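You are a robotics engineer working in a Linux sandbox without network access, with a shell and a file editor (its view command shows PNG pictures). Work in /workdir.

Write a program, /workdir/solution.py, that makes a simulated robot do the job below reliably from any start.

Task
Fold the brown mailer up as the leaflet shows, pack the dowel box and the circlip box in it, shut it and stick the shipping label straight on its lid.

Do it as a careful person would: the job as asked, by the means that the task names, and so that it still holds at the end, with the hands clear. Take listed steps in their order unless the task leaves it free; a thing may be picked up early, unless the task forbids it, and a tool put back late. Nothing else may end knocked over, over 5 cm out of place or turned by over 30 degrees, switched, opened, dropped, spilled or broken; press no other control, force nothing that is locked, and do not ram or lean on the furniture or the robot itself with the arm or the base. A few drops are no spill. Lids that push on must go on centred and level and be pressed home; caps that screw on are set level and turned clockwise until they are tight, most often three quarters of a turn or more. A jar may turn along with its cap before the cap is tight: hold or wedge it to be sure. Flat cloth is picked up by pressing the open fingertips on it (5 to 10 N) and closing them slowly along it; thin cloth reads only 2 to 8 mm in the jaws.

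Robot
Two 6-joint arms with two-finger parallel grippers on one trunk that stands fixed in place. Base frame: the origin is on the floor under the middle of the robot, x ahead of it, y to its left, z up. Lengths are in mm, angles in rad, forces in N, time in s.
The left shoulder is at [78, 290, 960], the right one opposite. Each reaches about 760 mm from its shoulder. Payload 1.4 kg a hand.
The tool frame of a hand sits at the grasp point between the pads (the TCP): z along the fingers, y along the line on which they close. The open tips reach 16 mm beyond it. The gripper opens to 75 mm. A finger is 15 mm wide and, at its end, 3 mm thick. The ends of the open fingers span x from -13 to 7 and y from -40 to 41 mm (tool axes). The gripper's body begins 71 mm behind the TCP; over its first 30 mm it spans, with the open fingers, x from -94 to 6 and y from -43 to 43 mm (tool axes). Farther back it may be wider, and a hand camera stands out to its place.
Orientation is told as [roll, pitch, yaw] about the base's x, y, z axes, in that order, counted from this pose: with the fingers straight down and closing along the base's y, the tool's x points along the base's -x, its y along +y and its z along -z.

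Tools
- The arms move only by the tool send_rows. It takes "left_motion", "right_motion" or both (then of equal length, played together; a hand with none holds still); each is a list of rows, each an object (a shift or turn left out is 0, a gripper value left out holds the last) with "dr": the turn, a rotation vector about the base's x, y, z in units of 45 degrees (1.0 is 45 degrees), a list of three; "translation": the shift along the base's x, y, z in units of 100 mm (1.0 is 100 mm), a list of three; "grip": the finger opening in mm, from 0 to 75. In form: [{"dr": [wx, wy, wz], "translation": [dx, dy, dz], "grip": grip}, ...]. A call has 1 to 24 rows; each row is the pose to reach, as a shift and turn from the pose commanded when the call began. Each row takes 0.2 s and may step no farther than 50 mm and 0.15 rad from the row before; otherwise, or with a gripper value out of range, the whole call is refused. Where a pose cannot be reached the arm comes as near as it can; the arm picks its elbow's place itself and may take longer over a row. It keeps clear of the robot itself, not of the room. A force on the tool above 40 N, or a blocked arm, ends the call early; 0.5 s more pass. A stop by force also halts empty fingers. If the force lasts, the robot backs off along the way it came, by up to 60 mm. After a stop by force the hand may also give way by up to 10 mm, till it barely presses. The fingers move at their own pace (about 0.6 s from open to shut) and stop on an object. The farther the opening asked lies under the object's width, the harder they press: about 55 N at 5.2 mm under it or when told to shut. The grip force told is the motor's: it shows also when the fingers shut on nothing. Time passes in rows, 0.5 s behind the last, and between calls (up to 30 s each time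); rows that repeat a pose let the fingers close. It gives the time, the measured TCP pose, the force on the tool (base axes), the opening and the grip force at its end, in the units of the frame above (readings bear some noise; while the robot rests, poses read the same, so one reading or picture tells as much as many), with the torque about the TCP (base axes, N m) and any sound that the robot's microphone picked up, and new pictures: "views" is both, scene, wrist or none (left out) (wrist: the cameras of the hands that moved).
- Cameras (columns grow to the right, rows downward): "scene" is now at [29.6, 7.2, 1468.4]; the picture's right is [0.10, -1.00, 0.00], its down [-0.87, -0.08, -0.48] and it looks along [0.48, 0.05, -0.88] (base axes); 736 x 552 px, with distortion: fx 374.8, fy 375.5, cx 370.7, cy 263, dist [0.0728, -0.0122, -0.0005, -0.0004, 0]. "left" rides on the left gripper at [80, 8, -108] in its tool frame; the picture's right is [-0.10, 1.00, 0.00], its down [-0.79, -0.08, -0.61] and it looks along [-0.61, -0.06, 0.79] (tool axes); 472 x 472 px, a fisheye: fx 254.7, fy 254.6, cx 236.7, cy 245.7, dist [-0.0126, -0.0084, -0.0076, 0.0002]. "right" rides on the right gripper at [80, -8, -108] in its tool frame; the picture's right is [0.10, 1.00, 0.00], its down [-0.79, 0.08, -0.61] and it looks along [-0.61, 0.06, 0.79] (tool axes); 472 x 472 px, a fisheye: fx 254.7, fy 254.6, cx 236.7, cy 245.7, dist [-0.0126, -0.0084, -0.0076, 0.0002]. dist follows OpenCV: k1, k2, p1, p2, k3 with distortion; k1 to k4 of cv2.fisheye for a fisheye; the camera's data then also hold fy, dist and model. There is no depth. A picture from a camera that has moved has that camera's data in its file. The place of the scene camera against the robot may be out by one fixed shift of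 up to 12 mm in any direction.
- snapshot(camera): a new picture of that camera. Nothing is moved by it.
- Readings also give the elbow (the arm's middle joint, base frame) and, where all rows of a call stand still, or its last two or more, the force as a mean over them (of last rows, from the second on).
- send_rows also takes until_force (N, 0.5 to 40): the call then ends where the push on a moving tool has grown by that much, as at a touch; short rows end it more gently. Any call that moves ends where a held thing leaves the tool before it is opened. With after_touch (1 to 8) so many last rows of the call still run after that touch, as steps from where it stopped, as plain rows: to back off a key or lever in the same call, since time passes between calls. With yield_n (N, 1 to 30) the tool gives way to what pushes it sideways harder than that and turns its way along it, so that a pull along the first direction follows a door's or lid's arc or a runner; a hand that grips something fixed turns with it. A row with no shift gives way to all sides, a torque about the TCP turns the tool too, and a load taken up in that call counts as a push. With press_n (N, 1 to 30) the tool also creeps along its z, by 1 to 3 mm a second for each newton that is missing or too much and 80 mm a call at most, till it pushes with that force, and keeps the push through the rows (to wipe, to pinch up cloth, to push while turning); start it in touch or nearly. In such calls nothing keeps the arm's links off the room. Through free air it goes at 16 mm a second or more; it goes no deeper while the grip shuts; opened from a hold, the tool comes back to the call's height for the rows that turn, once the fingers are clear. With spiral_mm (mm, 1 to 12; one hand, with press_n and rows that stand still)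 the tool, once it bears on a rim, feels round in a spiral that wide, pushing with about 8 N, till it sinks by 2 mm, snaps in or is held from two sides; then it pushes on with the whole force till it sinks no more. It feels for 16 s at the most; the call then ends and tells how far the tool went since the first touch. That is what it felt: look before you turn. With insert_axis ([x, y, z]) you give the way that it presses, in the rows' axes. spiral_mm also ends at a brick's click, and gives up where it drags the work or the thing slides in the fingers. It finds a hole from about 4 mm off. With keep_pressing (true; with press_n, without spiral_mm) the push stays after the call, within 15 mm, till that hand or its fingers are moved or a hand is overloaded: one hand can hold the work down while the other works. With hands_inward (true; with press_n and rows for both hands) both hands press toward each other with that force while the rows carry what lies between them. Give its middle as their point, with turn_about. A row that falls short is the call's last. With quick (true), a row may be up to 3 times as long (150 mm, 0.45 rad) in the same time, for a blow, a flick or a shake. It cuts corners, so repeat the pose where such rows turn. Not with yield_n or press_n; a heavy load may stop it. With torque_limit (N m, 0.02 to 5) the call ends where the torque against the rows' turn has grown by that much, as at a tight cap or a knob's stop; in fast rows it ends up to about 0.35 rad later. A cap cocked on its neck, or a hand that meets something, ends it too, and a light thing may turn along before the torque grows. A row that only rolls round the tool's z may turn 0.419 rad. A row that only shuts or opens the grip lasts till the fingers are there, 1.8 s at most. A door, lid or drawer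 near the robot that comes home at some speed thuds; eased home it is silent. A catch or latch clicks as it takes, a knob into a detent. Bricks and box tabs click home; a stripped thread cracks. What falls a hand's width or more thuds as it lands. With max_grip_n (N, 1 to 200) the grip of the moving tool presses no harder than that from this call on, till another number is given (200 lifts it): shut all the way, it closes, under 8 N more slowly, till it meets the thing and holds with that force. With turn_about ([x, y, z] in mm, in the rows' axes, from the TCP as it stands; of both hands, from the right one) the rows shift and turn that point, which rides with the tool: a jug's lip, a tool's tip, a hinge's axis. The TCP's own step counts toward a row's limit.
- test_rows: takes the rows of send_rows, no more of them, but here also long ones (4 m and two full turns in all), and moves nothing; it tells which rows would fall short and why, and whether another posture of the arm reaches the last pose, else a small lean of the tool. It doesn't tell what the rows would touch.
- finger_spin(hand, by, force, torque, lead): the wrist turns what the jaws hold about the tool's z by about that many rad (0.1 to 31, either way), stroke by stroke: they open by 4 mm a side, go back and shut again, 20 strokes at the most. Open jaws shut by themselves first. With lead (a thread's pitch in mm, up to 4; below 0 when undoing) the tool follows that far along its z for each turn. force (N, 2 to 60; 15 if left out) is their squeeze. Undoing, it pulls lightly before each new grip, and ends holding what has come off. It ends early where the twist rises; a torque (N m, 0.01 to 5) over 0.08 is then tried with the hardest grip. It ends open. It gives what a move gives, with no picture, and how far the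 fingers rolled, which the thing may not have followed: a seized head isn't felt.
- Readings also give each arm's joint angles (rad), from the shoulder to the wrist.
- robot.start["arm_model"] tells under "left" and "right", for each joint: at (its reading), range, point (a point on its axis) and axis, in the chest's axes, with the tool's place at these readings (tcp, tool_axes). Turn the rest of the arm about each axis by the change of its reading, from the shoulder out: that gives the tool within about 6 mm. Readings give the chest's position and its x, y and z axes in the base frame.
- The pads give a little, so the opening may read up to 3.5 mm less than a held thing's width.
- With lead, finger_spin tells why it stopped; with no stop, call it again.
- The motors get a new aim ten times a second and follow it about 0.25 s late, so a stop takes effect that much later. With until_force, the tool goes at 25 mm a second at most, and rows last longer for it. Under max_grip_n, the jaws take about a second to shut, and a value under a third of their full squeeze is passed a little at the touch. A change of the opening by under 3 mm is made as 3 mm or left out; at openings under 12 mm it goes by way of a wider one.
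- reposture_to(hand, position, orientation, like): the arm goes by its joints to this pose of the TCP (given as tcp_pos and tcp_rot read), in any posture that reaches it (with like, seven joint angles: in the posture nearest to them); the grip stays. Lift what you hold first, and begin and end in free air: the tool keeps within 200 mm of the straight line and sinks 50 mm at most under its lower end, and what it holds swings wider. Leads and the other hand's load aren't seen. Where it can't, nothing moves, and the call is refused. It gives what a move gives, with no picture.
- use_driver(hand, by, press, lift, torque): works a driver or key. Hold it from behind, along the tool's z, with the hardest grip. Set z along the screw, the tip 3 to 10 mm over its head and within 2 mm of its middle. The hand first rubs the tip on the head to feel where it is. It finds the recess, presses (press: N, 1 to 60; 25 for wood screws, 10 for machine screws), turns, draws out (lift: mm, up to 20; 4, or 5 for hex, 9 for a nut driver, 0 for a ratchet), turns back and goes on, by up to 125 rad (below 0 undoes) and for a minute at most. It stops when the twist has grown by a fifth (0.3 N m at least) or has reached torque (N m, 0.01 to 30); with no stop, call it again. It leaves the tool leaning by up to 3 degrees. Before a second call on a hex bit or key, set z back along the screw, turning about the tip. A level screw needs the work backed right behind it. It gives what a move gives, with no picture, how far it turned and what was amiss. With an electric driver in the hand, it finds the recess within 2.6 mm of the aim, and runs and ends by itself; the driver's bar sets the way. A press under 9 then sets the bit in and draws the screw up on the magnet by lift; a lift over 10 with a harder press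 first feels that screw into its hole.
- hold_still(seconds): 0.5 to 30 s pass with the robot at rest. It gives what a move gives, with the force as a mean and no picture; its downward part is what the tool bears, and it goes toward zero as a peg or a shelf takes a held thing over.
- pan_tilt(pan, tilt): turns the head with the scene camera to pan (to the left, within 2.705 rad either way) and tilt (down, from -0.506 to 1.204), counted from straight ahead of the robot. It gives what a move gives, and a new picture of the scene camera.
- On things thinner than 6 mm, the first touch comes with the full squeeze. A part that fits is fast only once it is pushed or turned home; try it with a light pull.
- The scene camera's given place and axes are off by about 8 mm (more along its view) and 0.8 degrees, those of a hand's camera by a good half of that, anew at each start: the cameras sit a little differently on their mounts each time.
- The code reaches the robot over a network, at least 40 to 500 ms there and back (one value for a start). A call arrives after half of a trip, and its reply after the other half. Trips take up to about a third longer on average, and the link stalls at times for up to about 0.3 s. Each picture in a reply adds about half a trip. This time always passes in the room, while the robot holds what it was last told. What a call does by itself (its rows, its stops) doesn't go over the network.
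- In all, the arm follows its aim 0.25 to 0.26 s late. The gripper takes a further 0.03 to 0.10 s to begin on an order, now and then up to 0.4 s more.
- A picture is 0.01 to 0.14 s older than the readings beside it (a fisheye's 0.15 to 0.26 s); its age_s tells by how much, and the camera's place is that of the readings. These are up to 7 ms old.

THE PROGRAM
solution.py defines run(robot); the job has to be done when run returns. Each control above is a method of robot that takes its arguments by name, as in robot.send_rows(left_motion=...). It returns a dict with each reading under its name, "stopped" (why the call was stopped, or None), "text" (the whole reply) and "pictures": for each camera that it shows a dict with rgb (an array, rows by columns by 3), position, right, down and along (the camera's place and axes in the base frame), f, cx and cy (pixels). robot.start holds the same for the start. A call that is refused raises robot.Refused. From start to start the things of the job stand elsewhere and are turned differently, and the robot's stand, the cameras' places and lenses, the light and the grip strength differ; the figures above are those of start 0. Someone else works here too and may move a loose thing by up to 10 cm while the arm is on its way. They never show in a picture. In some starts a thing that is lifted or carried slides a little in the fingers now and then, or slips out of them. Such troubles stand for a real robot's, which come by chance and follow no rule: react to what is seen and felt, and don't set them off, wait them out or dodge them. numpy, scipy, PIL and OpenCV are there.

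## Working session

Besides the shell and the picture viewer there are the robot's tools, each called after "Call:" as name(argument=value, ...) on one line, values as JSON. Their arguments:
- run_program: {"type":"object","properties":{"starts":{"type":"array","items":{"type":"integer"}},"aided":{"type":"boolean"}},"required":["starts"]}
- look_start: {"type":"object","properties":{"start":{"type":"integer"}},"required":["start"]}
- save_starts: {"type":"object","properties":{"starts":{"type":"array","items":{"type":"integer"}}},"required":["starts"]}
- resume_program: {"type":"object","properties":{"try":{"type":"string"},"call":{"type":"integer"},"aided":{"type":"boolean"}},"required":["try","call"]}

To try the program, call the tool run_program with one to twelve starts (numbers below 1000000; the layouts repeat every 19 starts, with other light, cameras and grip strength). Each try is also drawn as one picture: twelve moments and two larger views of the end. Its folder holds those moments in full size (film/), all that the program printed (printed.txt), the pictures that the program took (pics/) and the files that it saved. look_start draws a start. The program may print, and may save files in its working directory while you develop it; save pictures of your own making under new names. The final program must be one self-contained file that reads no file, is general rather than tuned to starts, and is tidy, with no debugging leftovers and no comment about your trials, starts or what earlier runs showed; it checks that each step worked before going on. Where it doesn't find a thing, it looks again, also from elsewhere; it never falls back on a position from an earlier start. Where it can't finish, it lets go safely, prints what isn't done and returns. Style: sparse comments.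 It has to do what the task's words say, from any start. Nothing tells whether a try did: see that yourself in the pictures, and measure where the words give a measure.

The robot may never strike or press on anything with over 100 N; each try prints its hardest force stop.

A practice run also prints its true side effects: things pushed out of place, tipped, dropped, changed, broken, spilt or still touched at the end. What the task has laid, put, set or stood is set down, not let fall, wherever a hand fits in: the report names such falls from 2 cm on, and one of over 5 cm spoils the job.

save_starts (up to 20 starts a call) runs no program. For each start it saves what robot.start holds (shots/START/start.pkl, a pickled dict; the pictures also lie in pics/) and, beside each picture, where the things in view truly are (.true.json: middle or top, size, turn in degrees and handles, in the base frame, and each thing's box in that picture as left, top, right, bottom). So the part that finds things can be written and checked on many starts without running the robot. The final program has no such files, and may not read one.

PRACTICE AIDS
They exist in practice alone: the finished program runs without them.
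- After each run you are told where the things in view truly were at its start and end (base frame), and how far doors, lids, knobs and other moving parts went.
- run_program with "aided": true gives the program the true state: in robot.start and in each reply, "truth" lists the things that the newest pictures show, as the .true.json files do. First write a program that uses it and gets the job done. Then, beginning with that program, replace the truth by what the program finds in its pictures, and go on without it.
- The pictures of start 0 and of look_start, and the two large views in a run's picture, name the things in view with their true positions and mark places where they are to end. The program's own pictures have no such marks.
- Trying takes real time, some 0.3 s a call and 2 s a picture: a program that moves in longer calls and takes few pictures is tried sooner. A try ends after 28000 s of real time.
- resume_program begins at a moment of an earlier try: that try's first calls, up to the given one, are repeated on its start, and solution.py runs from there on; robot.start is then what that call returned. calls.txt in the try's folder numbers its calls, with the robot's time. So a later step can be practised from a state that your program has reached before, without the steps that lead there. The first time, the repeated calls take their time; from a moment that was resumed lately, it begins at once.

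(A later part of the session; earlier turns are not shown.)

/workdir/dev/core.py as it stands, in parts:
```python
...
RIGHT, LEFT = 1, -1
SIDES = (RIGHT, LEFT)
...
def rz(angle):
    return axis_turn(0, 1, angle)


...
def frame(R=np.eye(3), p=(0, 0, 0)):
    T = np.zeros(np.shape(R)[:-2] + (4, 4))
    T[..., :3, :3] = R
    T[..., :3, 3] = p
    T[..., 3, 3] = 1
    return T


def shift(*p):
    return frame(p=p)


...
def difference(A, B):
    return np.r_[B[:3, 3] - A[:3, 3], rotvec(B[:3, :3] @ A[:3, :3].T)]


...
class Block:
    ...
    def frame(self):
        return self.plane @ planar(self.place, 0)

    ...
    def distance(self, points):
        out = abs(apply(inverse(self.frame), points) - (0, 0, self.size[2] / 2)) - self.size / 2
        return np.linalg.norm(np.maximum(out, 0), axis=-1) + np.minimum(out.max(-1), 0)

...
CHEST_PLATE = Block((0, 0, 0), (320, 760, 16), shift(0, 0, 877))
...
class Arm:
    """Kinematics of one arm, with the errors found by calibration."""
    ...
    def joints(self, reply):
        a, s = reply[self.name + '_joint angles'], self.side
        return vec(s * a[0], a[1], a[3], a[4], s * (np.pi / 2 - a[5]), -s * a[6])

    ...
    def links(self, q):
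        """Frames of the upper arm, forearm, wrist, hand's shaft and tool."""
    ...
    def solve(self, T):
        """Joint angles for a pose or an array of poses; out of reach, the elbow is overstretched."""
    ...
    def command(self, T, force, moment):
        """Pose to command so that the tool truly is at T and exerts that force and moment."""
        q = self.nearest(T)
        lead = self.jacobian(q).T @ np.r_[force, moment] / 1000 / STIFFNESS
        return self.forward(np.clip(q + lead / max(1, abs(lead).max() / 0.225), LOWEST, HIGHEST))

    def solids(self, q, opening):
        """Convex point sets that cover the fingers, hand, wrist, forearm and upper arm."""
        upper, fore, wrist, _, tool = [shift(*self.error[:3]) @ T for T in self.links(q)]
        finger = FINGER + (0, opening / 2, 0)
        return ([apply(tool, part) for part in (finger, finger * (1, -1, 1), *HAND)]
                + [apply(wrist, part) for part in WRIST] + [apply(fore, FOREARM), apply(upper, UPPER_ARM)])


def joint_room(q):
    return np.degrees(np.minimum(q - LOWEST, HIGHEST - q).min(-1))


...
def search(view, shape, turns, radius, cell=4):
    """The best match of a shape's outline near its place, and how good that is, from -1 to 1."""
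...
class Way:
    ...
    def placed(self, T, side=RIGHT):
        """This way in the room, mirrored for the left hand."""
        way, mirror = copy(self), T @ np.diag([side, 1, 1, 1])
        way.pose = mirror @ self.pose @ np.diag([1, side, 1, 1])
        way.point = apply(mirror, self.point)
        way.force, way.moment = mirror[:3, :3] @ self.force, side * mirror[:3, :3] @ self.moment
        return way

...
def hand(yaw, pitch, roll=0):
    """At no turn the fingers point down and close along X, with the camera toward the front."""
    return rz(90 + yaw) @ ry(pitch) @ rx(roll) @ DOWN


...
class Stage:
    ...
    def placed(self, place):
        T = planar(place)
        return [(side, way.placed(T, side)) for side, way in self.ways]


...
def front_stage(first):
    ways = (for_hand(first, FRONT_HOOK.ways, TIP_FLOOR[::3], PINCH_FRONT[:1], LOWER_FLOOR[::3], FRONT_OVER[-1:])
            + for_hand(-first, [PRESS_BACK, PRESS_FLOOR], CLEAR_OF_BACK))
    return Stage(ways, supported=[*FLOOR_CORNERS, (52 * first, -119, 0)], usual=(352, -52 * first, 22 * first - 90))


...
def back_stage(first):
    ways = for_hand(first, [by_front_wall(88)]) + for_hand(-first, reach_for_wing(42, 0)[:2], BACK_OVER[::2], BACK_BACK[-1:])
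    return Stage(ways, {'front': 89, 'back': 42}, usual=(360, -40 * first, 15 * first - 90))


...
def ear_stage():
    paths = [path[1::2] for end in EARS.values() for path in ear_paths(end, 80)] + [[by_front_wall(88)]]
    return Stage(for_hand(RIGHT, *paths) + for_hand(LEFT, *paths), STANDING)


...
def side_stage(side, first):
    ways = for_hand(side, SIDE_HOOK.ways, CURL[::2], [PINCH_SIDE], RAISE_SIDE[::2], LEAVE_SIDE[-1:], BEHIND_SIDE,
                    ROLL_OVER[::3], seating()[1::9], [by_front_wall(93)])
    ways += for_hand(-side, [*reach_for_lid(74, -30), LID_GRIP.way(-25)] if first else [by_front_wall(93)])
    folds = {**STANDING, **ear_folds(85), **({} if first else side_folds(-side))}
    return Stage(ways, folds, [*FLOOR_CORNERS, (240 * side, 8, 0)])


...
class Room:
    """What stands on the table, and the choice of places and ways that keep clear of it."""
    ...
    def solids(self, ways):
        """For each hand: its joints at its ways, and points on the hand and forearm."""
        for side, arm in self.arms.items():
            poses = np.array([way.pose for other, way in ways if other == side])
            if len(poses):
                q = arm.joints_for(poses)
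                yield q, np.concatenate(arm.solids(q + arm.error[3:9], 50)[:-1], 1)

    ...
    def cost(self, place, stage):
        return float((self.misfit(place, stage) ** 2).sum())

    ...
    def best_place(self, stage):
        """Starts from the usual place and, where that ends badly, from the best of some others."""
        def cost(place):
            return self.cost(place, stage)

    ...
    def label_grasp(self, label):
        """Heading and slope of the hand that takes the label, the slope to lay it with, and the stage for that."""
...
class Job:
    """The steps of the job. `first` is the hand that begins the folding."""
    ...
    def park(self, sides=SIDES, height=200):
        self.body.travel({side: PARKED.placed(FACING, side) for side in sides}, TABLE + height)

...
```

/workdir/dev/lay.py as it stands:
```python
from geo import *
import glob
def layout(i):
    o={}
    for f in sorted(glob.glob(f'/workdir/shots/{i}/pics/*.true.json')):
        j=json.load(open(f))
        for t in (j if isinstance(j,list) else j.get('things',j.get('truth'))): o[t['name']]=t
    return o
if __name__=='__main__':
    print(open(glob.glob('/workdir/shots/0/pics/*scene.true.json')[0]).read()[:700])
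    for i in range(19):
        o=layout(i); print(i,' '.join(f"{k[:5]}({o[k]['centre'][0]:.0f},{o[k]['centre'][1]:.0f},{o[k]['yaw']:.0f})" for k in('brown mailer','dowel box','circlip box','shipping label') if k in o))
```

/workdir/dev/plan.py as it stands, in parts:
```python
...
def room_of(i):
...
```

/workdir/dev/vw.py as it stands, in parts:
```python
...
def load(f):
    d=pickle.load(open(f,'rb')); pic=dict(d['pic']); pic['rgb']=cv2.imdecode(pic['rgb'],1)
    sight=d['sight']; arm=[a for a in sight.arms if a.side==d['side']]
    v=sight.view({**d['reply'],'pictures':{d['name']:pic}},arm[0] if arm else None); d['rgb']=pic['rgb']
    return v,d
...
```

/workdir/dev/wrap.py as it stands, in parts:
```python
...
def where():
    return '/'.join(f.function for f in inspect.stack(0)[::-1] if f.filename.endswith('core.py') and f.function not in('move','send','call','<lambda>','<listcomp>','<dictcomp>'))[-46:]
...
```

Call:
run_program(starts=[0], aided=true)

```text
start 0: the program ran to its end; ended at 86 s after 261 calls; force stops 0; side effects: none; picture: runs/104_start0/film.png
truly, at the start (base frame, mm): brown mailer middle [323.0, 43.0, 741.0], turned -91.0 degrees; dowel box middle [564.0, -256.0, 748.0], turned -102.0 degrees; brown mailer inside top [327.0, 42.0, 743.0], turned -91.0 degrees; circlip box middle [464.0, -216.0, 749.0], turned -3.0 degrees; shipping label middle [511.0, 326.0, 815.0], turned -60.0 degrees; brown mailer left outer wall middle [325.0, 162.0, 741.0], turned to -0.0 degrees (shut 90.0, open 0.0); brown mailer left wall top middle [326.0, 195.0, 741.0], turned to 0.0 degrees (shut 90.0, open 0.0); brown mailer left front ear middle [242.0, 153.0, 741.0], turned to -0.0 degrees (shut 90.0, open 0.0); brown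 mailer left inner wall middle [326.0, 229.0, 741.0], turned to 0.0 degrees (shut 90.0, open 0.0); brown mailer left back ear middle [408.0, 150.0, 741.0], turned to 0.0 degrees (shut 90.0, open 0.0); brown mailer front wall middle [239.0, 44.0, 741.0], turned to 0.0 degrees (shut 90.0, open 0.0); brown mailer back wall middle [408.0, 41.0, 741.0], turned to -0.0 degrees (shut 90.0, open 0.0); brown mailer left lid wing middle [493.0, 139.0, 741.0], turned to 0.0 degrees (shut 90.0, open 0.0); brown mailer lid middle [491.0, 40.0, 741.0], turned to -0.0 degrees (shut 90.0, open 0.0); brown mailer right front ear middle [238.0, -65.0, 741.0], turned to -0.0 degrees (shut 90.0, open 0.0); brown mailer right outer wall middle [321.0, -76.0, 741.0], turned to -0.0 degrees (shut 90.0, open 0.0)
truly, at the end (base frame, mm): brown mailer middle [323.0, 43.0, 741.0], turned -91.0 degrees; dowel box middle [564.0, -256.0, 748.0], turned -102.0 degrees; brown mailer inside top [327.0, 42.0, 743.0], turned -91.0 degrees; circlip box middle [464.0, -216.0, 749.0], turned -3.0 degrees; shipping label middle [511.0, 326.0, 815.0], turned -60.0 degrees; lead boot middle [249.0, 545.0, 749.0], turned -90.0 degrees; lead boot middle [249.0, 600.0, 749.0], turned -90.0 degrees; ignition lead middle [400.0, 539.0, 745.0]; lead boot middle [249.0, 655.0, 749.0], turned -90.0 degrees; ignition lead middle [400.0, 594.0, 745.0]; brown mailer left inner wall middle [326.0, 229.0, 741.0], turned to 0.0 degrees (shut 90.0, open 0.0); ignition lead middle [400.0, 649.0, 745.0]; brown mailer left wall top middle [326.0, 195.0, 741.0], turned to 0.0 degrees (shut 90.0, open 0.0); brown mailer left front ear middle [242.0, 153.0, 741.0], turned to -0.0 degrees (shut 90.0, open 0.0); brown mailer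 left outer wall middle [325.0, 162.0, 741.0], turned to -0.0 degrees (shut 90.0, open 0.0); label feeder middle [549.0, 348.0, 777.0], turned -60.0 degrees
truly, parts that move: brown mailer left outer wall turns from 90 (shut) to 0 (open) degrees: -0 at the start, -0 to -0 on the way, -0 at the end; brown mailer left wall top turns from 90 (shut) to 0 (open) degrees: 0 at the start, 0 to 0 on the way, 0 at the end; brown mailer left front ear turns from 90 (shut) to 0 (open) degrees: -0 at the start, -0 to -0 on the way, -0 at the end; brown mailer left inner wall turns from 90 (shut) to 0 (open) degrees: 0 at the start, 0 to 0 on the way, 0 at the end; brown mailer left back ear turns from 90 (shut) to 0 (open) degrees: 0 at the start, 0 to 0 on the way, 0 at the end; brown mailer front wall turns from 90 (shut) to 0 (open) degrees: 0 at the start, 0 to 0 on the way, 0 at the end; brown mailer back wall turns from 90 (shut) to 0 (open) degrees: -0 at the start, -0 to -0 on the way, -0 at the end; brown mailer left lid wing turns from 90 (shut) to 0 (open) degrees: 0 at the start, 0 to 0 on the way, 0 at the end
left hand would fall short: row 19, 20, 21, 22, 23, 24 (row 19: the arm would meet the robot's body; short by 9.0 mm and 0.0 rad; no clear posture reaches the last pose from here; it does with the tool turned by [-0.314, 0.157, -0.384] rad about the base axes)
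left hand would fall short: row 24 (row 24: the arm would meet the robot's body; short by 5.0 mm and 0.0 rad; no clear posture reaches the last pose from here)
every row is in reach
right hand would fall short: row 19, 20, 21, 22, 23, 24 (row 19: the arm would meet the robot's body; short by 6.0 mm and 0.0 rad; no clear posture reaches the last pose from here)
left hand would fall short: row 15, 16, 17, 18, 19, 20, 21, 22, 23, 24 (row 15: the arm would meet the robot's body; short by 5.0 mm and 0.0 rad; no clear posture reaches the last pose from here)
left hand would fall short: row 16, 17, 18, 19, 20, 21 (row 16: the arm would meet the robot's body; short by 9.0 mm and 0.0 rad; no clear posture reaches the last pose from here)
```

```bash
cd /workdir && cat > /tmp/an.py <<'EOF'
import sys; sys.path.insert(0,'/workdir/dev')
import pickle,re
from core import *
np.set_printoptions(precision=0,suppress=True,linewidth=200)
out=pickle.load(open('/workdir/runs/104_start0/probe.pkl','rb'))
arms={s:Arm(s) for s in SIDES}
rows=[]
for side,poses,text in out:
    m=re.search(r'row (\d+): ([^;]*); short by ([\d.]+)',text)
    arm=arms[side]
    if m and 'body' in m.group(2):
        k=int(m.group(1))-1; short=float(m.group(3))
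        T=shift(short,0,0)@poses[k]; flag=1
    elif m: print('other',text[:150]); continue
    else: T=poses[-1]; flag=0
    q=arm.solve(T); so=arm.solids(q,30)
    d=[CHEST_PLATE.distance(p).min() for p in so]
    rows.append((flag,side,np.degrees(q),np.array(d),T[:3,3],[L[:3,3] for L in arm.links(q)]))
pickle.dump(rows,open('/tmp/rows.pkl','wb'))
print(len(rows),sum(r[0] for r in rows))
rows.sort(key=lambda r:(r[0],r[3][:-1].min()))
for r in [r for r in rows if r[0]==0][:14]+[r for r in rows if r[0]][::4]+rows[-8:]: print(r[0],'%2d'%r[1],r[2],r[3],r[4])
EOF
python /tmp/an.py
```

```text
other left hand would fall short: row 1 (row 1: joint 4 at its end (1 is at the shoulder); short by 44.0 mm and 0.052 rad; another posture of the arm reache
other right hand would fall short: row 1, 2, 15, 16, 17, 18, 19, 20, 21, 22, 23, 24 (row 1: the arm can't take that pose from this posture; short by 57.0 mm
other right hand would fall short: row 1, 2 (row 1: joint 4 at its end (1 is at the shoulder); short by 106.0 mm and 0.157 rad; another posture of the arm r
other right hand would fall short: row 1 (row 1: joint 4 at its end (1 is at the shoulder); short by 8.0 mm and 0.035 rad; another posture of the arm reache
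other right hand would fall short: row 1, 2 (row 1: joint 4 at its end (1 is at the shoulder); short by 118.0 mm and 0.175 rad; another posture of the arm r
other left hand would fall short: row 1, 2 (row 1: joint 4 at its end (1 is at the shoulder); short by 70.0 mm and 0.087 rad; another posture of the arm rea
other left hand would fall short: row 1, 2 (row 1: joint 4 at its end (1 is at the shoulder); short by 125.0 mm and 0.122 rad; another posture of the arm re
other right hand would fall short: row 1 (row 1: joint 4 at its end (1 is at the shoulder); short by 22.0 mm and 0.035 rad; another posture of the arm reach
other right hand would fall short: row 1, 2 (row 1: joint 4 at its end (1 is at the shoulder); short by 74.0 mm and 0.105 rad; another posture of the arm re
other right hand would fall short: row 1, 2 (row 1: joint 4 at its end (1 is at the shoulder); short by 74.0 mm and 0.105 rad; another posture of the arm re
other left hand would fall short: row 1 (row 1: joint 4 at its end (1 is at the shoulder); short by 55.0 mm and 0.07 rad; another posture of the arm reaches
other left hand would fall short: row 1, 2 (row 1: joint 4 at its end (1 is at the shoulder); short by 86.0 mm and 0.105 rad; another posture of the arm rea
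other left hand would fall short: row 1, 2 (row 1: joint 4 at its end (1 is at the shoulder); short by 98.0 mm and 0.367 rad; another posture of the arm rea
other right hand would fall short: row 1 (row 1: joint 4 at its end (1 is at the shoulder); short by 34.0 mm and 0.035 rad; another posture of the arm reach
other left hand would fall short: row 1 (row 1: joint 4 at its end (1 is at the shoulder); short by 49.0 mm and 0.07 rad; another posture of the arm reaches
other right hand would fall short: row 1, 10, 11, 12, 13, 14, 15, 16, 17, 18, 19, 20, 21, 22, 23, 24 (row 1: joint 4 at its end (1 is at the shoulder); shor
other right hand would fall short: row 1, 2 (row 1: joint 4 at its end (1 is at the shoulder); short by 108.0 mm and 0.157 rad; another posture of the arm r
other right hand would fall short: row 1 (row 1: joint 4 at its end (1 is at the shoulder); short by 27.0 mm and 0.14 rad; another posture of the arm reache
242 180
0  1 [-34.  -4. 151.  32.  32.  33.] [ 38.  50.  35.  54.   3.  -8. 107. 126. 137. 136.  63.] [ 228. -334.  823.]
0 -1 [ -4.  -3. 151.  15. -27.  -1.] [ 93.  74.  73.  99.  13.  -8. 159. 166. 140. 141.  64.] [266. 213. 823.]
0  1 [-23.  -4. 151.  27.  31.  25.] [ 53.  65.  52.  73.   3.  -8. 122. 137. 136. 139.  63.] [ 244. -302.  823.]
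0  1 [ 46. -12. 161.   0.   1. -53.] [ 19.  21.   9.  29.   3.  -8.  89. 110. 113. 124.  55.] [206. -97. 823.]
0 -1 [-35. -21. 165.   4.  -6.  43.] [ 21.  19.   9.  30.   3.  -8.  93. 112. 113. 122.  48.] [206. 140. 823.]
0  1 [-29.   4. 143.  33.  32.  35.] [ 64.  81.  63.  87.   8.  -8. 138. 154. 151. 149.  64.] [ 256. -334.  823.]
0  1 [  6.  21. 149.  23.  15. -12.] [ 52.  61.  45.  62.  -8.  -7. 118. 126. 101. 103.  48.] [ 174. -235.  759.]
0  1 [ 68.  -0. 144. -13.  -2.   6.] [  7.  47.  20.  54.   3.  -7. 127. 147. 135. 144.  67.] [208.  39. 877.]
0 -1 [-21. -46. 166.  22. -35. -44.] [ 54.   8.  20.  55.   9.  -7. 128. 146. 146. 144.  28.] [213. 167. 877.]
0  1 [ 62.   6. 137.  12. -11. -66.] [ 23.  13.   8.  35.  16.  -5.  96. 121. 135. 142.  61.] [207.  -6. 832.]
0  1 [ 29. -17. 158.  14.   7. -30.] [ 37.  40.  35.  55.  16.  -5. 120. 138. 134. 140.  51.] [ 225. -161.  832.]
0 -1 [-29. -17. 157.  13.  -7.  30.] [ 42.  38.  36.  56.  16.  -5. 121. 139. 134. 140.  51.] [226. 158. 832.]
0  1 [  5. -11. 152.  21.  20.   4.] [ 60.  79.  61.  87.  16.  -5. 153. 164. 149. 149.  57.] [ 253. -228.  832.]
0  1 [ 31.  20. 143.  22.  19. -37.] [ 44.  51.  39.  58.   4.  -4. 109. 122.  96. 108.  48.] [ 175. -139.  771.]
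1  1 [-24. -15. 160.  15.  26.  -3.] [ 64.  41.  33.  61.   3.  -8. 106. 122. 123. 129.  53.] [ 248. -303.  823.]
1  1 [ 29. -38. 168.   8.  31.  33.] [ -5.  50.   5.  39.   1.  -1. 115. 131. 126. 128.  33.] [ 210. -144.  859.]
1 -1 [-65.   4. 144. -18.  -7.  -8.] [ 51.  -5.   5.  39.   6.  -1. 114. 132. 118. 130.  63.] [209. -44. 859.]
1  1 [  2.  17. 150.  26.  16. -15.] [ 49.  49.  38.  58.   4.  -4. 117. 126. 110. 109.  51.] [ 178. -240.  771.]
1 -1 [-16.  13. 152. -15. -27.  26.] [128. 108. 104. 106.  33.  -2. 155. 161. 101. 106.  55.] [298. 135. 792.]
1  1 [ 29. -37. 168.   7.  30.  31.] [ -1.  54.   5.  41.   2.  -1. 116. 132. 125. 128.  34.] [ 215. -143.  859.]
1  1 [ 10.  12. 153. -14.  29. -23.] [112. 128. 107. 105.  34.   0. 157. 161. 103. 106.  56.] [ 302. -160.  792.]
1 -1 [-20.   6. 158. -23. -28.  40.] [101.  93.  87.  90.  13.   1. 135. 144.  86.  99.  61.] [283. 107. 819.]
1  1 [ 70.   9. 148. -16. -29.  26.] [ 11.  75.   8.  19.  17.   2.  60.  86.  89. 106.  58.] [260. -40. 829.]
1  1 [-21.  19. 141.  18.  40.  22.] [105. 132. 102. 111.  36.   3. 160. 167. 129. 131.  49.] [ 295. -289.  787.]
1  1 [ 28.  16. 152. -26.  13. -48.] [120. 125. 110.  92.  34.   3. 133. 144.  78.  91.  52.] [308. -88. 787.]
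1 -1 [-32.  15. 152. -26.  -7.  56.] [118. 123. 107.  86.  32.   4. 127. 140.  78.  93.  53.] [311.  79. 792.]
1  1 [  5.  10. 160. -25.  21. -36.] [126. 120. 108.  80.  35.   7. 137. 138.  82.  89.  57.] [ 313. -193.  787.]
1 -1 [-23.  13. 150. -11.  -9.  33.] [124. 118. 111. 103.  35.   7. 146. 159.  99. 108.  54.] [304. 141. 776.]
1  1 [ 26.  14. 147.  -5.   1. -38.] [123. 118. 108. 106.  35.   8. 145. 158. 104. 114.  54.] [ 303. -147.  771.]
1  1 [ -7.   9. 154.  -4.  10. -17.] [129. 110. 101. 100.  35.  12. 152. 155. 107. 110.  59.] [ 303. -287.  771.]
1 -1 [-58.   5. 142.  10.   7. -24.] [ 81.  19.  16.  34.  34.  14.  87. 110. 123. 132.  62.] [243.  80. 816.]
1 -1 [-35.   2. 150.  15. -29. -64.] [ 66.  17.  21.  37.  72.  75. 106. 124. 115. 125.  65.] [224. 126. 800.]
1 -1 [-58.  16. 135.  -2.  -8. -13.] [ 88.  27.  22.  45.  35.  19.  91. 110. 100. 114.  52.] [236.  -4. 800.]
1  1 [ 27.  -0. 155.  10.  35.  61.] [ 20.  79.  25.  39.  66.  58. 107. 123. 107. 118.  67.] [ 223. -143.  799.]
1  1 [ 33.  -6. 163.  -9.  22.  33.] [ 28.  90.  24.  42.  38.  21.  94. 109.  92. 108.  62.] [ 238. -136.  799.]
1  1 [ 71.  56.  79.  55. -17.  23.] [ 64. 109.  51.  22.  51.  41.  24.  36.  49.  62.  21.] [245.  34. 759.]
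1  1 [ 33.  -3. 160.  -4.  27.  44.] [ 23.  91.  26.  39.  53.  38.  98. 113.  95. 111.  64.] [ 234. -130.  799.]
1  1 [ -8. -15. 147.  32.  27.   4.] [ 84.  80.  80. 105.  51.  23. 171. 186. 180. 177.  53.] [ 262. -252.  871.]
1  1 [ 64.  37. 120. -10. -37. -39.] [116. 129. 103.  24.  68.  76.  52.  67.  41.  63.  34.] [315.  43. 763.]
1  1 [ 43.   4. 154. -10.  21.  26.] [ 28.  91.  24.  44.  44.  27.  96. 112.  91. 108.  63.] [234. -78. 799.]
1 -1 [-36.  19. 164. -46.  25.  20.] [127. 123. 110.  26.  70.  75.  72.  85.  32.  68.  49.] [319. 180. 763.]
1  1 [ 46.  21. 154. -32. -34. -32.] [128. 125. 111.  28.  71.  75.  68.  82.  38.  68.  47.] [ 321. -137.  763.]
1  1 [ 64.  40. 111.   7. -44. -56.] [129. 124. 110.  28.  71.  75.  56.  70.  52.  69.  31.] [321.  39. 763.]
1  1 [ 59.  32. 128.  -3. -43. -54.] [132. 122. 109.  29.  71.  75.  60.  75.  50.  71.  38.] [322. -35. 763.]
1  1 [ 43.  19. 160. -44. -20. -13.] [109. 132.  96.  30.  65.  70.  71.  84.  37.  69.  49.] [ 316. -125.  770.]
1  1 [ 58.  28. 136. -20. -35. -34.] [117. 129. 104.  31.  67.  70.  64.  78.  45.  70.  41.] [321. -29. 769.]
1 -1 [-30.  16. 167. -49.  19.  11.] [128. 119. 105.  31.  66.  69.  80.  92.  36.  72.  52.] [322. 201. 770.]
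1 -1 [-39.   4. 163. -19. -14. -28.] [101.  36.  31.  32.  40.  34.  76.  89.  71.  94.  63.] [241. 127. 776.]
1  1 [ 62.  34. 123.  -4. -41. -47.] [124. 124. 110.  31.  67.  70.  62.  76.  53.  73.  36.] [323.   4. 769.]
1 -1 [-65.  40. 111.   3.  42.  47.] [126. 122. 109.  32.  67.  69.  60.  74.  55.  72.  32.] [323. -53. 770.]
1  1 [ 60.  31. 127.  -3. -43. -49.] [127. 120. 107.  32.  66.  68.  63.  77.  56.  76.  39.] [322. -27. 770.]
1  1 [ 45.  19. 154. -30. -34. -29.] [125. 124. 110.  33.  67.  69.  73.  88.  44.  73.  49.] [ 324. -141.  770.]
1 -1 [-50.  24. 143.  -8.  44.  57.] [114. 140. 102.  33.  72.  75.  68.  82.  52.  75.  44.] [319. 127. 763.]
1  1 [ 40.  17. 158. -31. -34. -31.] [130. 119. 106.  34.  67.  68.  77.  91.  45.  74.  51.] [ 323. -177.  770.]
1 -1 [-54.  27. 136.   2.  46.  65.] [113. 141. 101.  34.  72.  75.  66.  80.  57.  77.  42.] [318. 104. 763.]
1 -1 [-39.  17. 158. -28.  37.  35.] [115. 134. 103.  35.  67.  68.  79.  93.  48.  76.  51.] [322. 190. 770.]
1 -1 [-51.  23. 141.  -5.  44.  57.] [112. 137. 100.  36.  68.  69.  71.  85.  58.  81.  45.] [320. 123. 769.]
1  1 [ 55.  27. 133.   4. -46. -62.] [138. 111.  99.  37.  68.  68.  69.  83.  63.  82.  42.] [320. -91. 770.]
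1 -1 [-55.  28. 131.   8.  47.  65.] [109. 139.  98.  38.  68.  68.  69.  83.  66.  84.  41.] [319.  93. 770.]
1  1 [ 55.  27. 133.   4. -46. -62.] [138. 111.  99.  37.  68.  68.  69.  83.  63.  82.  42.] [320. -91. 770.]
1 -1 [-63.  40. 108.  23.  48.  71.] [113. 137. 101.  37.  68.  68.  63.  76.  68.  82.  32.] [321.  -5. 770.]
1  1 [ 42.  18. 153. -16. -42. -50.] [140. 109.  98.  38.  69.  69.  78.  92.  54.  79.  50.] [ 318. -186.  769.]
1 -1 [-58.  32. 124.  15.  47.  70.] [109. 139.  97.  38.  68.  68.  66.  80.  68.  84.  38.] [319.  64. 770.]
1 -1 [-55.  28. 131.   8.  47.  65.] [109. 139.  98.  38.  68.  68.  69.  83.  66.  84.  41.] [319.  93. 770.]
1  1 [ 24.  17. 148.  12.  39.  56.] [ 39. 104.  43.  56.  77.  65. 117. 130.  92. 104.  51.] [ 213. -147.  762.]
1  1 [ 10.  11. 159.  -1.  38.  42.] [ 49. 109.  44.  53.  49.  41. 108. 114.  77.  90.  57.] [ 224. -191.  762.]
1  1 [-14. -20. 143.  45.  24.  17.] [ 75.  77.  81. 109.  76.  49. 178. 200. 207. 202.  48.] [ 246. -290.  892.]
```

```bash
cd /workdir && cat /tmp/pl2.py; cat dev/plan.py | head -40; cat dev/dryall.sh; cat dev/ed.py
```

```text
import sys; sys.path.insert(0,'/workdir/dev')
from plan import *
for i in map(int,sys.argv[1:]):
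    arms,table,lf,label,m,boxes=room_of(i); R=Room(arms,table,lf,label)
    out=f'{i} front{table[0]:.0f} right{table[1]:.0f} leaf{lf.place-[75,0,0]} w{lf.size[1]:.0f} feeder{R.feeder.place}'
    for first in (1,-1):
        out+=f'\n    first {first}:'
        for n,st in (('F',front_stage(first)),('B',back_stage(first)),('E',ear_stage()),('S1',side_stage(-first,True)),('S2',side_stage(first,False))):
            p=R.best_place(st); out+=f' {n}{p}{R.cost(p,st):.0f}'
    h,take,lay,st=R.label_grasp(label); p=R.best_place(st)
    print(out,'\n    lab',h,take,lay,p,round(R.cost(p,st)))
import sys; sys.path.insert(0,'/workdir/dev')
import pickle,numpy as np,cv2,time
from core import *
from lay import layout
np.set_printoptions(precision=0,suppress=True,linewidth=200)
def room_of(i):
    r=pickle.load(open(f'/workdir/shots/{i}/start.pkl','rb')); arms={s:Arm(s) for s in SIDES}
    s=Sight(list(arms.values())); v=s.view(r); o=layout(i); m=find_blank(v)
    P=lambda n:vec(*o[n]['centre'][:2],o[n]['yaw']); d=P('brown mailer')-m.place; d[2]=0
    f,rt=find_table(v,m.place); lf=find_leaflet(v)
    w=lf.size[1]; lf=Block(lf.place+[*(lf.frame[:2,1]*(416-w)/2),0],(150,416,TABLE+350),np.eye(4)); rt={17:-490,4:-490}.get(i,rt)
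    label=Block(P('shipping label'),LABEL_SIZE,shift(0,0,815),'paper')
    return arms,(f+d[0],min(rt+d[1],-330)),lf.changed(by=d),label,Mailer(P('brown mailer')),{n:Block(P(n),BOXES[n][0],ink=BOXES[n][1]) for n in BOXES}
cd /workdir; L="${@:-$(seq 0 18)}"; rm -f /tmp/dry*.txt; echo $L | tr ' ' '\n' | xargs -P 2 -I{} sh -c 'python dev/dry2.py {} > /tmp/dry{}.txt 2>&1'; python - $L <<'F'
import re,collections,sys
agg=collections.defaultdict(dict)
for i in sys.argv[1:]:
    for l in open(f'/tmp/dry{i}.txt'):
        if not re.match(r'\s+\d+ ',l):
            if ' first ' not in l: print(i,l.rstrip())
            continue
        n,w,rest=l.split(None,2); w=re.sub('(/travel)+','/t',w)[-36:]
        for k,v in re.findall(r"(hands|card|plate|leaf|feeder|joint \S+ \d\)) (-?\d+)",rest):
            k=k.replace("('",'').replace("',",'').replace(')','')
            agg[w,k][i]=min(int(v),agg[w,k].get(i,99))
for (w,k),d in agg.items():
    if min(d.values())<10 and 'joint' not in k and 'release' not in w: print(w,k,' '.join(f'{i}:{v}' for i,v in d.items()))
F
import glob
def sub(a,b,count=1):
    hits=[f for f in sorted(glob.glob('/workdir/src/*.py')) if a in open(f).read()]
    assert len(hits)==1,(len(hits),a[:80])
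    s=open(hits[0]).read(); assert count==0 or s.count(a)==count,(s.count(a),a[:80])
    open(hits[0],'w').write(s.replace(a,b))
def between(a,b,new):
    """replace from the start of a up to (not including) b"""
    hits=[f for f in sorted(glob.glob('/workdir/src/*.py')) if a in open(f).read()]
    assert len(hits)==1,(len(hits),a[:80])
    s=open(hits[0]).read(); assert s.count(a)==1,a; i=s.index(a); j=s.index(b,i+1) if b else len(s)
    open(hits[0],'w').write(s[:i]+new+s[j:])
```

```bash
cd /workdir && cat > /tmp/an2.py <<'EOF'
import pickle,numpy as np
from scipy.optimize import least_squares
np.set_printoptions(precision=0,suppress=True,linewidth=200)
rows=pickle.load(open('/tmp/rows.pkl','rb'))
F=np.array([r[0] for r in rows]); D=np.array([r[3] for r in rows])
def res(m):
    e=(D-m).min(1); return np.where(F,e,np.minimum(e,0))
best=None
for s in range(30):
    m0=np.random.default_rng(s).uniform(0,35,11)
    r=least_squares(res,m0,loss='soft_l1',f_scale=4)
    if best is None or r.cost<best.cost: best=r
m=best.x; print(m,best.cost); e=res(m); print(np.percentile(e[F==1],[0,5,25,50,75,95,100]))
for j in range(11):
    k=(F==1)&((D-m).argmin(1)==j); print(j,k.sum(),np.sort(D[k,j]))
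EOF
python /tmp/an2.py
cat > /tmp/pl4.py <<'EOF'
import sys; sys.path.insert(0,'/workdir/dev')
from plan import *
for i in map(int,sys.argv[1:]):
    arms,table,lf,label,m,boxes=room_of(i); R=Room(arms,table,lf,label)
    h,take,lay,cs=R.label_grasp(label)
    print(i)
    for n,st in [(f'{n}{first}',st) for first in (1,-1) for n,st in (('F',front_stage(first)),('B',back_stage(first)),('S1',side_stage(-first,True)),('S2',side_stage(first,False)))]+[('E',ear_stage()),('C',cs)]:
        p=R.best_place(st); d=[]
        for side,way in st.placed(p):
            q=arms[side].solve(arms[side].command(way.pose,way.force,way.moment)); d.append([CHEST_PLATE.distance(x).min() for x in arms[side].solids(q,30)])
        print('  ',n,p,round(R.cost(p,st)),np.min(d,0))
EOF
python /tmp/pl4.py 0 17 4
```

```text
[ -3.  -3.   6.  33. -10.  -1.  23.  29.   2.  28.  37.] 2173.255839899619
[-16.  -7.  -2.   0.   5.  11.  19.]
0 0 []
1 4 [-5. -4. -4.  8.]
2 6 [-0.  5.  5.  5. 12. 13.]
3 103 [19. 22. 22. 22. 23. 24. 24. 26. 27. 28. 28. 28. 28. 28. 28. 28. 29. 29. 29. 30. 30. 30. 31. 31. 31. 31. 31. 31. 31. 31. 31. 31. 31. 31. 31. 31. 31. 32. 32. 32. 32. 32. 32. 32. 32. 32. 32. 33. 33.
 33. 33. 33. 33. 33. 33. 33. 34. 34. 34. 34. 34. 34. 35. 35. 35. 35. 36. 36. 36. 36. 36. 36. 36. 37. 37. 37. 37. 37. 38. 38. 38. 38. 38. 39. 39. 39. 39. 39. 40. 40. 40. 40. 41. 41. 42. 42. 43. 43.
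 43. 44. 44. 44. 45.]
4 0 []
5 46 [-8. -8. -8. -7. -5. -5. -4. -4. -3. -3. -2. -1. -1. -1. -1. -0.  0.  1.  1.  1.  1.  2.  2.  2.  2.  2.  3.  3.  3.  3.  3.  3.  4.  4.  7.  7.  7.  7.  7.  7.  7.  8.  8.  8.  9. 12.]
6 0 []
7 0 []
8 0 []
9 0 []
10 21 [21. 30. 31. 32. 32. 33. 33. 34. 34. 37. 38. 41. 47. 48. 48. 51. 51. 51. 53. 53. 57.]
0
   F1 [356. -60. -61.] 1 [67. 96. 68. 38. 84. 63. 57. 71. 55. 74. 22.]
   B1 [334. -38. -72.] 0 [ 85.  48.  46.  75.  52.  31. 120. 133. 102. 117.  28.]
   S11 [331.  10. -95.] 1 [140.  84.  88.  41.  68.  34.  77.  89.  33.  55.  26.]
   S21 [380.   0. -90.] 0 [127. 127. 132.  81. 102.  69. 120. 127.  62.  74.  23.]
   F-1 [ 357.   46. -118.] 1 [98. 67. 68. 39. 84. 64. 56. 71. 55. 73. 22.]
   B-1 [ 347.   39. -107.] 0 [ 63.  96.  63.  91.  70.  48. 135. 148. 109. 123.  25.]
   S1-1 [353. -20. -84.] 1 [106. 160. 111.  64.  94.  60. 103. 110.  47.  61.  23.]
   S2-1 [364.  -9. -88.] 0 [113. 109. 114.  65.  82.  48. 102. 112.  54.  66.  25.]
   E [380.   0. -90.] 0 [ 74.  74.  79.  93. 116. 105. 140. 153. 108. 120.  34.]
   C [376.   8. -92.] 3 [84. 78. 67. 37. 66. 50. 50. 73. 79. 93. 23.]
17
   F1 [369. -99. -69.] 1 [ 74. 129.  72.  47.  86.  87.  69.  84.  60.  78.  16.]
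   B1 [311. -96. -70.] 2 [ 64.  28.  28.  54.  34.  14.  92. 108.  92. 109.  32.]
   S11 [320. 114. -97.] 6 [129.  74.  78.  30.  62.  29.  77.  86.  25.  60.  26.]
   S21 [371.  -4. -90.] 0 [118. 118. 123.  73.  94.  61. 112. 120.  57.  69.  24.]
   F-1 [370. -42. -94.] 7 [120.  61.  55.  46.  68.  51.  58.  72.  58.  70.  16.]
   B-1 [ 319.   -3. -105.] 1 [ 38.  68.  38.  67.  48.  28. 122. 136. 109. 121.  27.]
   S1-1 [355. -22. -84.] 6 [108. 160. 112.  65.  96.  61. 104. 111.  47.  62.  23.]
   S2-1 [ 367. -165.  -96.] 8 [106. 120. 109.  82. 105.  71. 109. 118.  65.  75.  16.]
   E [357. -47. -86.] 1 [ 58.  46.  48.  60.  78.  65. 100. 113.  83. 102.  36.]
   C [372. -73. -97.] 11 [82. 74. 63. 30. 59. 45. 34. 58. 79. 88. 16.]
4
   F1 [352. -93. -60.] 3 [66. 89. 67. 36. 82. 63. 58. 72. 54. 75. 21.]
   B1 [ 309. -135.  -69.] 4 [ 63.  30.  28.  52.  37.  16.  87. 103.  88. 105.  31.]
   S11 [ 303. -127. -107.] 19 [117.  67.  71.  37.  78.  42.  62.  74.  25.  41.  18.]
   S21 [380.   0. -90.] 0 [127. 127. 132.  81. 102.  69. 120. 127.  62.  74.  23.]
   F-1 [ 353.  -95. -108.] 19 [107.  49.  49.  31.  69.  65.  37.  51.  44.  59.  21.]
   B-1 [300.  -5. -98.] 2 [ 37.  45.  39.  64.  58.  39. 124. 137. 106. 121.  24.]
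   S1-1 [354. -21. -84.] 6 [106. 159. 111.  64.  94.  60. 103. 110.  47.  61.  23.]
   S2-1 [ 347. -168.  -90.] 8 [94. 94. 99. 56. 68. 35. 82. 93. 48. 58. 21.]
   E [360. -83. -80.] 4 [70. 41. 39. 51. 61. 46. 86. 99. 77. 97. 33.]
   C [366. -57. -94.] 14 [74. 70. 59. 28. 55. 39. 32. 55. 79. 88. 19.]
```

```bash
cd /workdir && sed -n 118,132p runs/103_start55/log.txt | cut -c1-220; sed -n 145,156p runs/103_start55/log.txt | cut -c1-220; cat > /tmp/an3.py <<'EOF'
import sys; sys.path.insert(0,'/workdir/dev')
import pickle
from core import *
np.set_printoptions(precision=0,suppress=True,linewidth=200)
arm=Arm(LEFT)
with open('/workdir/runs/103_start55/replies.pkl','rb') as h:
    while True:
        try: n,c,r=pickle.load(h)
        except EOFError: break
        if 197<=n<=219:
            q=arm.joints(r); print(n,c,np.degrees(q),np.array(r['left_tcp_pos']),np.array([CHEST_PLATE.distance(x).min() for x in arm.solids(q,20)]),np.array(r['left_force']),r['left_finger_gap'])
            if n in(213,214): print(r['text'][:600])
EOF
python /tmp/an3.py; grep -n -B2 -A2 "robot's body" runs/086_start0/log.txt runs/086_start9/log.txt | cut -c1-260
```

```text
187 first_side/raise_side/hook L[-222.    8.    0.] lag[-0.  2.  0.] f[-1.  1.  5.] g36.1 M334,134,-95 
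188 first_side/raise_side/hook L[-214.    8.   19.] lag[ 0.  2. -3.] f[-5. -0. -0.] g36.7 M334,135,-95 low=4 lwt=4 liw=3
189 first_side/raise_side/hook L[-214.    8.   19.] lag[-1.  1. -2.] f[-6. -0.  1.] g37.0 M334,135,-95 
190 first_side/raise_side L[-178.  -10.   30.] lag[-5.  3.  2.] f[-4.  0.  1.] g36.4 M333,134,-95 low=7 lwt=22 liw=15
191 first_side/raise_side/pinch L[-172.  -10.   38.] lag[1. 2. 1.] f[2. 0. 0.] g2.2 M334,134,-95 low=14
192 first_side/raise_side L[-83. -10.  91.] lag[-1.  3.  1.] f[-4. -2.  1.] g2.2 M334,134,-95 low=90 lwt=8 liw=-1
193 first_side/raise_side L[-185.  -10.  128.] lag[-1. -4. -0.] f[ 1. -2. -1.] g61.9 M333,134,-95 low=44 liw=4
194   fit card [325. 133. -96.] share 0.99 err -7.6,-0.9,-0.8 bw=94(92) lid=-31(-28) [1]
195 first_side/latch_side/renew_hold R[37. 54. 62.] lag[ 4. -6. -7.] f[1. 1. 9.] g2.2 M333,134,-95 
197 first_side/latch_side/roll_side L[-42. -10.  66.] lag[-7. -0. -2.] f[-2.  1.  2.] g54.6 M333,134,-95 low=90 lwt=69 liw=25
198 first_side/latch_side/roll_side L[-46.   2.  40.] lag[ 1. -2.  2.] f[-2. -1.  2.] g47.6 M333,134,-95 lwt=73 liw=48
199 first_side/latch_side/roll_side L[-66.  20.  26.] lag[1. 0. 2.] f[ 0. -1.  1.] g29.1 M335,135,-96 lwt=99 liw=54
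200 !! stopped in row 12 (left hand): the held thing left the tool; the commanded pose is now the measured one
201 !! heard: click, click
202 first_side/latch_side/seat_side L[-87.  22.   7.] lag[-3.  2.  3.] f[ 1. -1. 20.] g13.7 M337,134,-97 lwt=94 liw=86
215   fit card [329. 134. -98.] share 0.99 err -8.1,-0.9,-0.9 bw=92(91) lid=-30(-27) [1]
215   fit card [329. 134. -98.] share 0.99 err -8.1,-0.9,-0.9 low=88(90) lwt=88(94) liw=91(85) lbe=90(90) lfe=90(90) bw=92(91) lid=-30(-27) [1]
215 == 7 the other side t=453 real=1141
217 second_side/take_front L[-52. -52.  42.] lag[-1.  0.  2.] f[ 1.  0. -0.] g33.6 M336,135,-97 
218 second_side/take_front/pinch L[-52. -52.  42.] lag[-2. -2.  1.] f[ 0. -1.  2.] g2.5 M336,135,-97 
219 ond_side/take_front/hold_front/hold/renew_hold L[-52. -52.  42.] lag[-3. -1.  0.] f[-0. -2. 15.] g2.5 M336,135,-97 
220 second_side/take_front/hand_over/release R[165.  86. 156.] lag[-1. -7. -7.] f[-0.  1. -1.] g60.2 M336,135,-97 lid=-24
222   fit card [327. 135. -98.] share 0.81 err -8.7,-0.4,-0.9  [1]
224 second_side/carry L[91. -3. 42.] lag[1. 1. 2.] f[-1.  0.  0.] g2.5 M375,-8,-91 
225 second_side/carry L[91. -4. 42.] lag[1. 1. 2.] f[-0. -1.  2.] g2.5 M375,-8,-91 
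226   fit card [365. -11. -91.] share 0.73 err -9.9,-2.6,-0.4  [1]
227 second_side/carry/renew_hold L[-52. -52.  42.] lag[-3.  1.  1.] f[-2. -2. 13.] g2.5 M376,-10,-91 
197 send_rows [-11.   7. 139.  13.  -9.  12.] [330. 212. 815.] [145. 141. 137. 151.  67.  34. 207. 213. 169. 168.  60.] [2. 1. 2.] 54.6
198 send_rows [-21.   8. 145.  -1.   6.  16.] [338. 201. 797.] [144. 138. 130. 128.  57.  24. 174. 184. 131. 136.  59.] [-1.  2.  2.] 47.6
199 send_rows [-24.  13. 158. -35.  16.  13.] [355. 209. 782.] [150. 147. 134.  75.  80.  69. 127. 134.  69.  85.  54.] [-2.  0.  1.] 29.1
200 send_rows [-23.  17. 161. -45.  17.  11.] [361. 217. 780.] [155. 153. 139.  65.  92.  82. 116. 121.  53.  74.  51.] [-1.  1.  2.] 11.2
201 send_rows [-21.  21. 161. -51.  14.  10.] [365. 217. 769.] [164. 159. 146.  66. 101.  93. 113. 114.  42.  66.  47.] [-2.  2.  8.] 10.9
202 send_rows [-21.  22. 161. -51.  13.  10.] [358. 219. 761.] [161. 157. 143.  63.  99.  92. 110. 111.  40.  64.  46.] [-1. -1. 20.] 13.7
203 send_rows [-21.  22. 161. -50.  14.  10.] [359. 219. 762.] [162. 157. 144.  63. 100.  92. 111. 112.  40.  65.  46.] [-2. -2. 21.] 13.7
204 send_rows [-21.  22. 161. -50.  13.  10.] [358. 214. 761.] [162. 156. 142.  63.  99.  91. 111. 112.  40.  65.  46.] [-0. -3. 17.] 25.5
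205 send_rows [-21.  22. 161. -50.  13.  10.] [358. 214. 761.] [162. 156. 142.  63.  99.  91. 111. 112.  40.  65.  46.] [-0. -4. 16.] 25.5
206 send_rows [-21.  22. 161. -50.  13.  10.] [358. 214. 761.] [162. 156. 142.  63.  99.  91. 111. 112.  40.  65.  46.] [-0. -3. 17.] 25.5
207 send_rows [-21.  22. 161. -50.  13.  10.] [358. 214. 761.] [162. 156. 142.  63.  99.  91. 111. 112.  40.  65.  46.] [-0. -3. 17.] 25.5
208 send_rows [-21.  22. 161. -50.  13.  10.] [358. 214. 761.] [162. 156. 142.  63.  99.  91. 111. 112.  40.  65.  46.] [-1. -3. 17.] 25.5
209 send_rows [-21.  22. 161. -50.  13.  10.] [358. 214. 761.] [162. 156. 142.  63.  99.  91. 111. 112.  40.  65.  46.] [-1. -2. 17.] 25.5
210 send_rows [-21.  22. 161. -50.  13.  10.] [358. 214. 761.] [162. 156. 142.  63.  99.  91. 111. 112.  40.  65.  46.] [-2. -3. 18.] 25.5
211 send_rows [-21.  22. 161. -50.  13.  10.] [358. 214. 761.] [162. 156. 142.  63.  99.  91. 111. 112.  40.  65.  46.] [-2. -3. 18.] 25.5
212 send_rows [-21.  22. 161. -50.  13.  10.] [358. 214. 761.] [162. 156. 142.  63.  99.  91. 111. 112.  40.  65.  46.] [-1. -3. 17.] 25.5
213 send_rows [-21.  22. 161. -50.  13.  10.] [358. 214. 761.] [162. 156. 142.  63.  99.  91. 111. 112.  40.  65.  46.] [-1. -3. 17.] 25.5
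time_s: 452.1
left_tcp_pos: [358.5, 214.2, 761.2]
left_tcp_rot: [0.031, -0.837, -0.113]
left_force: [-1.0, -2.8, 17.1]
left_moment: [0.36, 0.82, 0.25]
left_finger_gap: 25.5
left_grip_force: 0.2
left_joint angles: [0.375, 0.391, 0.0, 2.812, -0.874, 1.796, 0.178]
left_elbow: [171.9, 256.1, 1203.9]
left hand out of reach, approached as far as the arm can: row 1 (row 1: the arm would meet the robot's body; short by 21.0 mm and 0.122 rad)
right_tcp_pos: [401.5, 64.7, 871.2]
right_tcp_rot: [0.625, -0.888, 0.967]
right_force: [0.9, -1.4, 11.8]
right_moment: [0.22, 0.19, -0.21]
right_finger_gap: 2.2
r
214 reposture_to [-22.  22. 161. -51.  13.  11.] [361. 211. 764.] [163. 157. 144.  64. 100.  92. 111. 112.  41.  65.  46.] [-1. -0.  4.] 25.5
time_s: 452.9
left_tcp_pos: [360.9, 211.4, 764.0]
left_tcp_rot: [0.023, -0.854, -0.105]
left_force: [-1.3, -0.4, 3.5]
left_moment: [0.09, 0.06, 0.05]
left_finger_gap: 25.5
left_grip_force: 0.1
left_joint angles: [0.382, 0.387, 0.0, 2.81, -0.887, 1.799, 0.185]
left_elbow: [171.2, 255.0, 1204.0]
right_tcp_pos: [401.5, 64.6, 871.2]
right_tcp_rot: [0.627, -0.889, 0.965]
right_force: [2.5, -1.7, 11.4]
right_moment: [0.51, 0.19, -0.35]
right_finger_gap: 2.2
right_grip_force: 56.3
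right_joint angles: [0.578, 0.67, 0.0, 1.616, 0.241, 0.675, -0.393]
right_elbow: [213.9, -199.9, 1167.0]
chest position: 
215 snapshot [-22.  22. 161. -51.  13.  11.] [361. 211. 764.] [163. 157. 144.  64. 100.  92. 111. 112.  41.  65.  46.] [-1. -0.  4.] 25.5
216 send_rows [ -8.   7. 132.  45. -38. -89.] [290. 199. 846.] [142.  98.  98. 121. 143. 127. 194. 211. 203. 200.  60.] [1. 0. 1.] 33.6
217 send_rows [ -8.  15. 136.  34. -39. -89.] [290. 200. 802.] [144.  96.  96. 111. 141. 133. 182. 193. 171. 170.  53.] [ 0. -1. -0.] 33.6
218 send_rows [ -7.  15. 136.  34. -39. -88.] [288. 200. 801.] [144.  95.  95. 110. 139. 130. 180. 192. 170. 168.  53.] [-1.  0.  2.] 2.5
219 send_rows [ -8.  15. 136.  34. -38. -88.] [288. 200. 800.] [144.  96.  96. 110. 139. 130. 181. 192. 170. 168.  53.] [-2.  0. 15.] 2.5
runs/086_start0/log.txt-106-187 first_side/latch_side L[-85.  20.  14.] lag[-5.  1. 11.] f[-6. -7. 24.] g8.4 M345,5,-91 
runs/086_start0/log.txt-107-188 first_side/latch_side L[-85.  20.  14.] lag[-7. -1.  7.] f[-5. -6. 26.] g8.4 M345,5,-92 
runs/086_start0/log.txt:108:189 !! left hand out of reach, approached as far as the arm can: row 4 (row 4: the arm would meet the robot's body; short by 6.0 mm and 0.017 rad)
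runs/086_start0/log.txt-109-189 first_side/latch_side L[-85.  20.  14.] lag[-8. -2.  6.] f[-5. -6. 27.] g8.4 M346,5,-92 
runs/086_start0/log.txt-110-190 first_side/latch_side L[-85.  20.  28.] lag[ 1. 10.  3.] f[-2. -2.  0.] g18.7 M346,5,-91 z743 t2 liw=106 lwt=58
--
runs/086_start0/log.txt-114-194 !! stopped in row 8 (left hand): the held thing left the tool; the commanded pose is now the measured one
runs/086_start0/log.txt-115-195 first_side/latch_side L[-85.  20.  14.] lag[-5. 10. 11.] f[-6. -5. 23.] g8.4 M347,3,-92 
runs/086_start0/log.txt:116:196 !! left hand out of reach, approached as far as the arm can: row 4 (row 4: the arm would meet the robot's body; short by 7.0 mm and 0.017 rad)
runs/086_start0/log.txt-117-196 first_side/latch_side L[-85.  20.  14.] lag[-6.  9.  8.] f[-6. -5. 23.] g8.4 M347,4,-92 
runs/086_start0/log.txt-118-197 first_side/latch_side L[-85.  20.  28.] lag[ 2. 14.  3.] f[-2. -1.  0.] g18.5 M348,3,-91 liw=107 lwt=58
--
runs/086_start9/log.txt-125-206 second_side/latch_side R[85. 20. 14.] lag[ 2.  3. 12.] f[ 3. -5. 18.] g10.4 M372,8,-91 
runs/086_start9/log.txt-126-207 second_side/latch_side R[85. 20. 14.] lag[2. 3. 5.] f[ 2. -2. 18.] g10.0 M374,8,-92 
runs/086_start9/log.txt:127:208 !! right hand out of reach, approached as far as the arm can: row 6 (row 6: the arm would meet the robot's body; short by 4.0 mm and 0.017 rad) | heard: click, click
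runs/086_start9/log.txt-128-208 second_side/latch_side R[85. 20. 14.] lag[ 4. -4. -8.] f[ 1.  1. 17.] g9.4 M374,6,-94 riw=99 rwt=81
runs/086_start9/log.txt-129-209 second_side/latch_side R[85. 20. 28.] lag[-1.  4. -1.] f[-1. -0. -0.] g20.4 M373,5,-94 
```

```bash
cd /workdir && cat > dev/probe_body.py <<'EOF'
import sys; sys.path.insert(0,'/workdir/dev')
import pickle, numpy as np, re
from core import *
def run(robot):
    job=Job(robot); body=job.body; job.park(); out=[]
    for side in (LEFT,RIGHT):
      arm=body.arms[side]
      for pitch,roll,yaw in ((-48,0,0),(-48,0,-8),(-48,0,8),(-35,0,0),(-55,0,0)):
        for y in (0,120,170,200,230,260,300,350):
            for z in (745,770,800):
                R=rz(-90-yaw*side)@hand(0,pitch,roll)
                poses=[frame(R,(x,-side*y,z)) for x in np.arange(410,410-23*6,-6)]
                q=arm.solve(np.array(poses)); ok=joint_room(q)>1
                if not ok[0]: continue
                k=len(ok) if ok.all() else int(np.argmin(ok))
                poses=[shift(20,0,60)@poses[0]]+poses[:k]
                rows=[]
                for T in poses:
                    d=difference(body.aims[side],T); rows.append({'translation':(d[:3]/100).tolist(),'dr':(d[3:]/(np.pi/4)).tolist()})
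                try: r=robot.test_rows(**{arm.name+'_motion':rows}); text=r['text']
                except robot.Refused as e: text='REFUSED '+str(e)
                out.append((side,poses,text,pitch,yaw,y,z))
    pickle.dump(out,open('probe.pkl','wb'))
EOF
cp dev/probe_body.py solution.py
```

```text
(no output)
```

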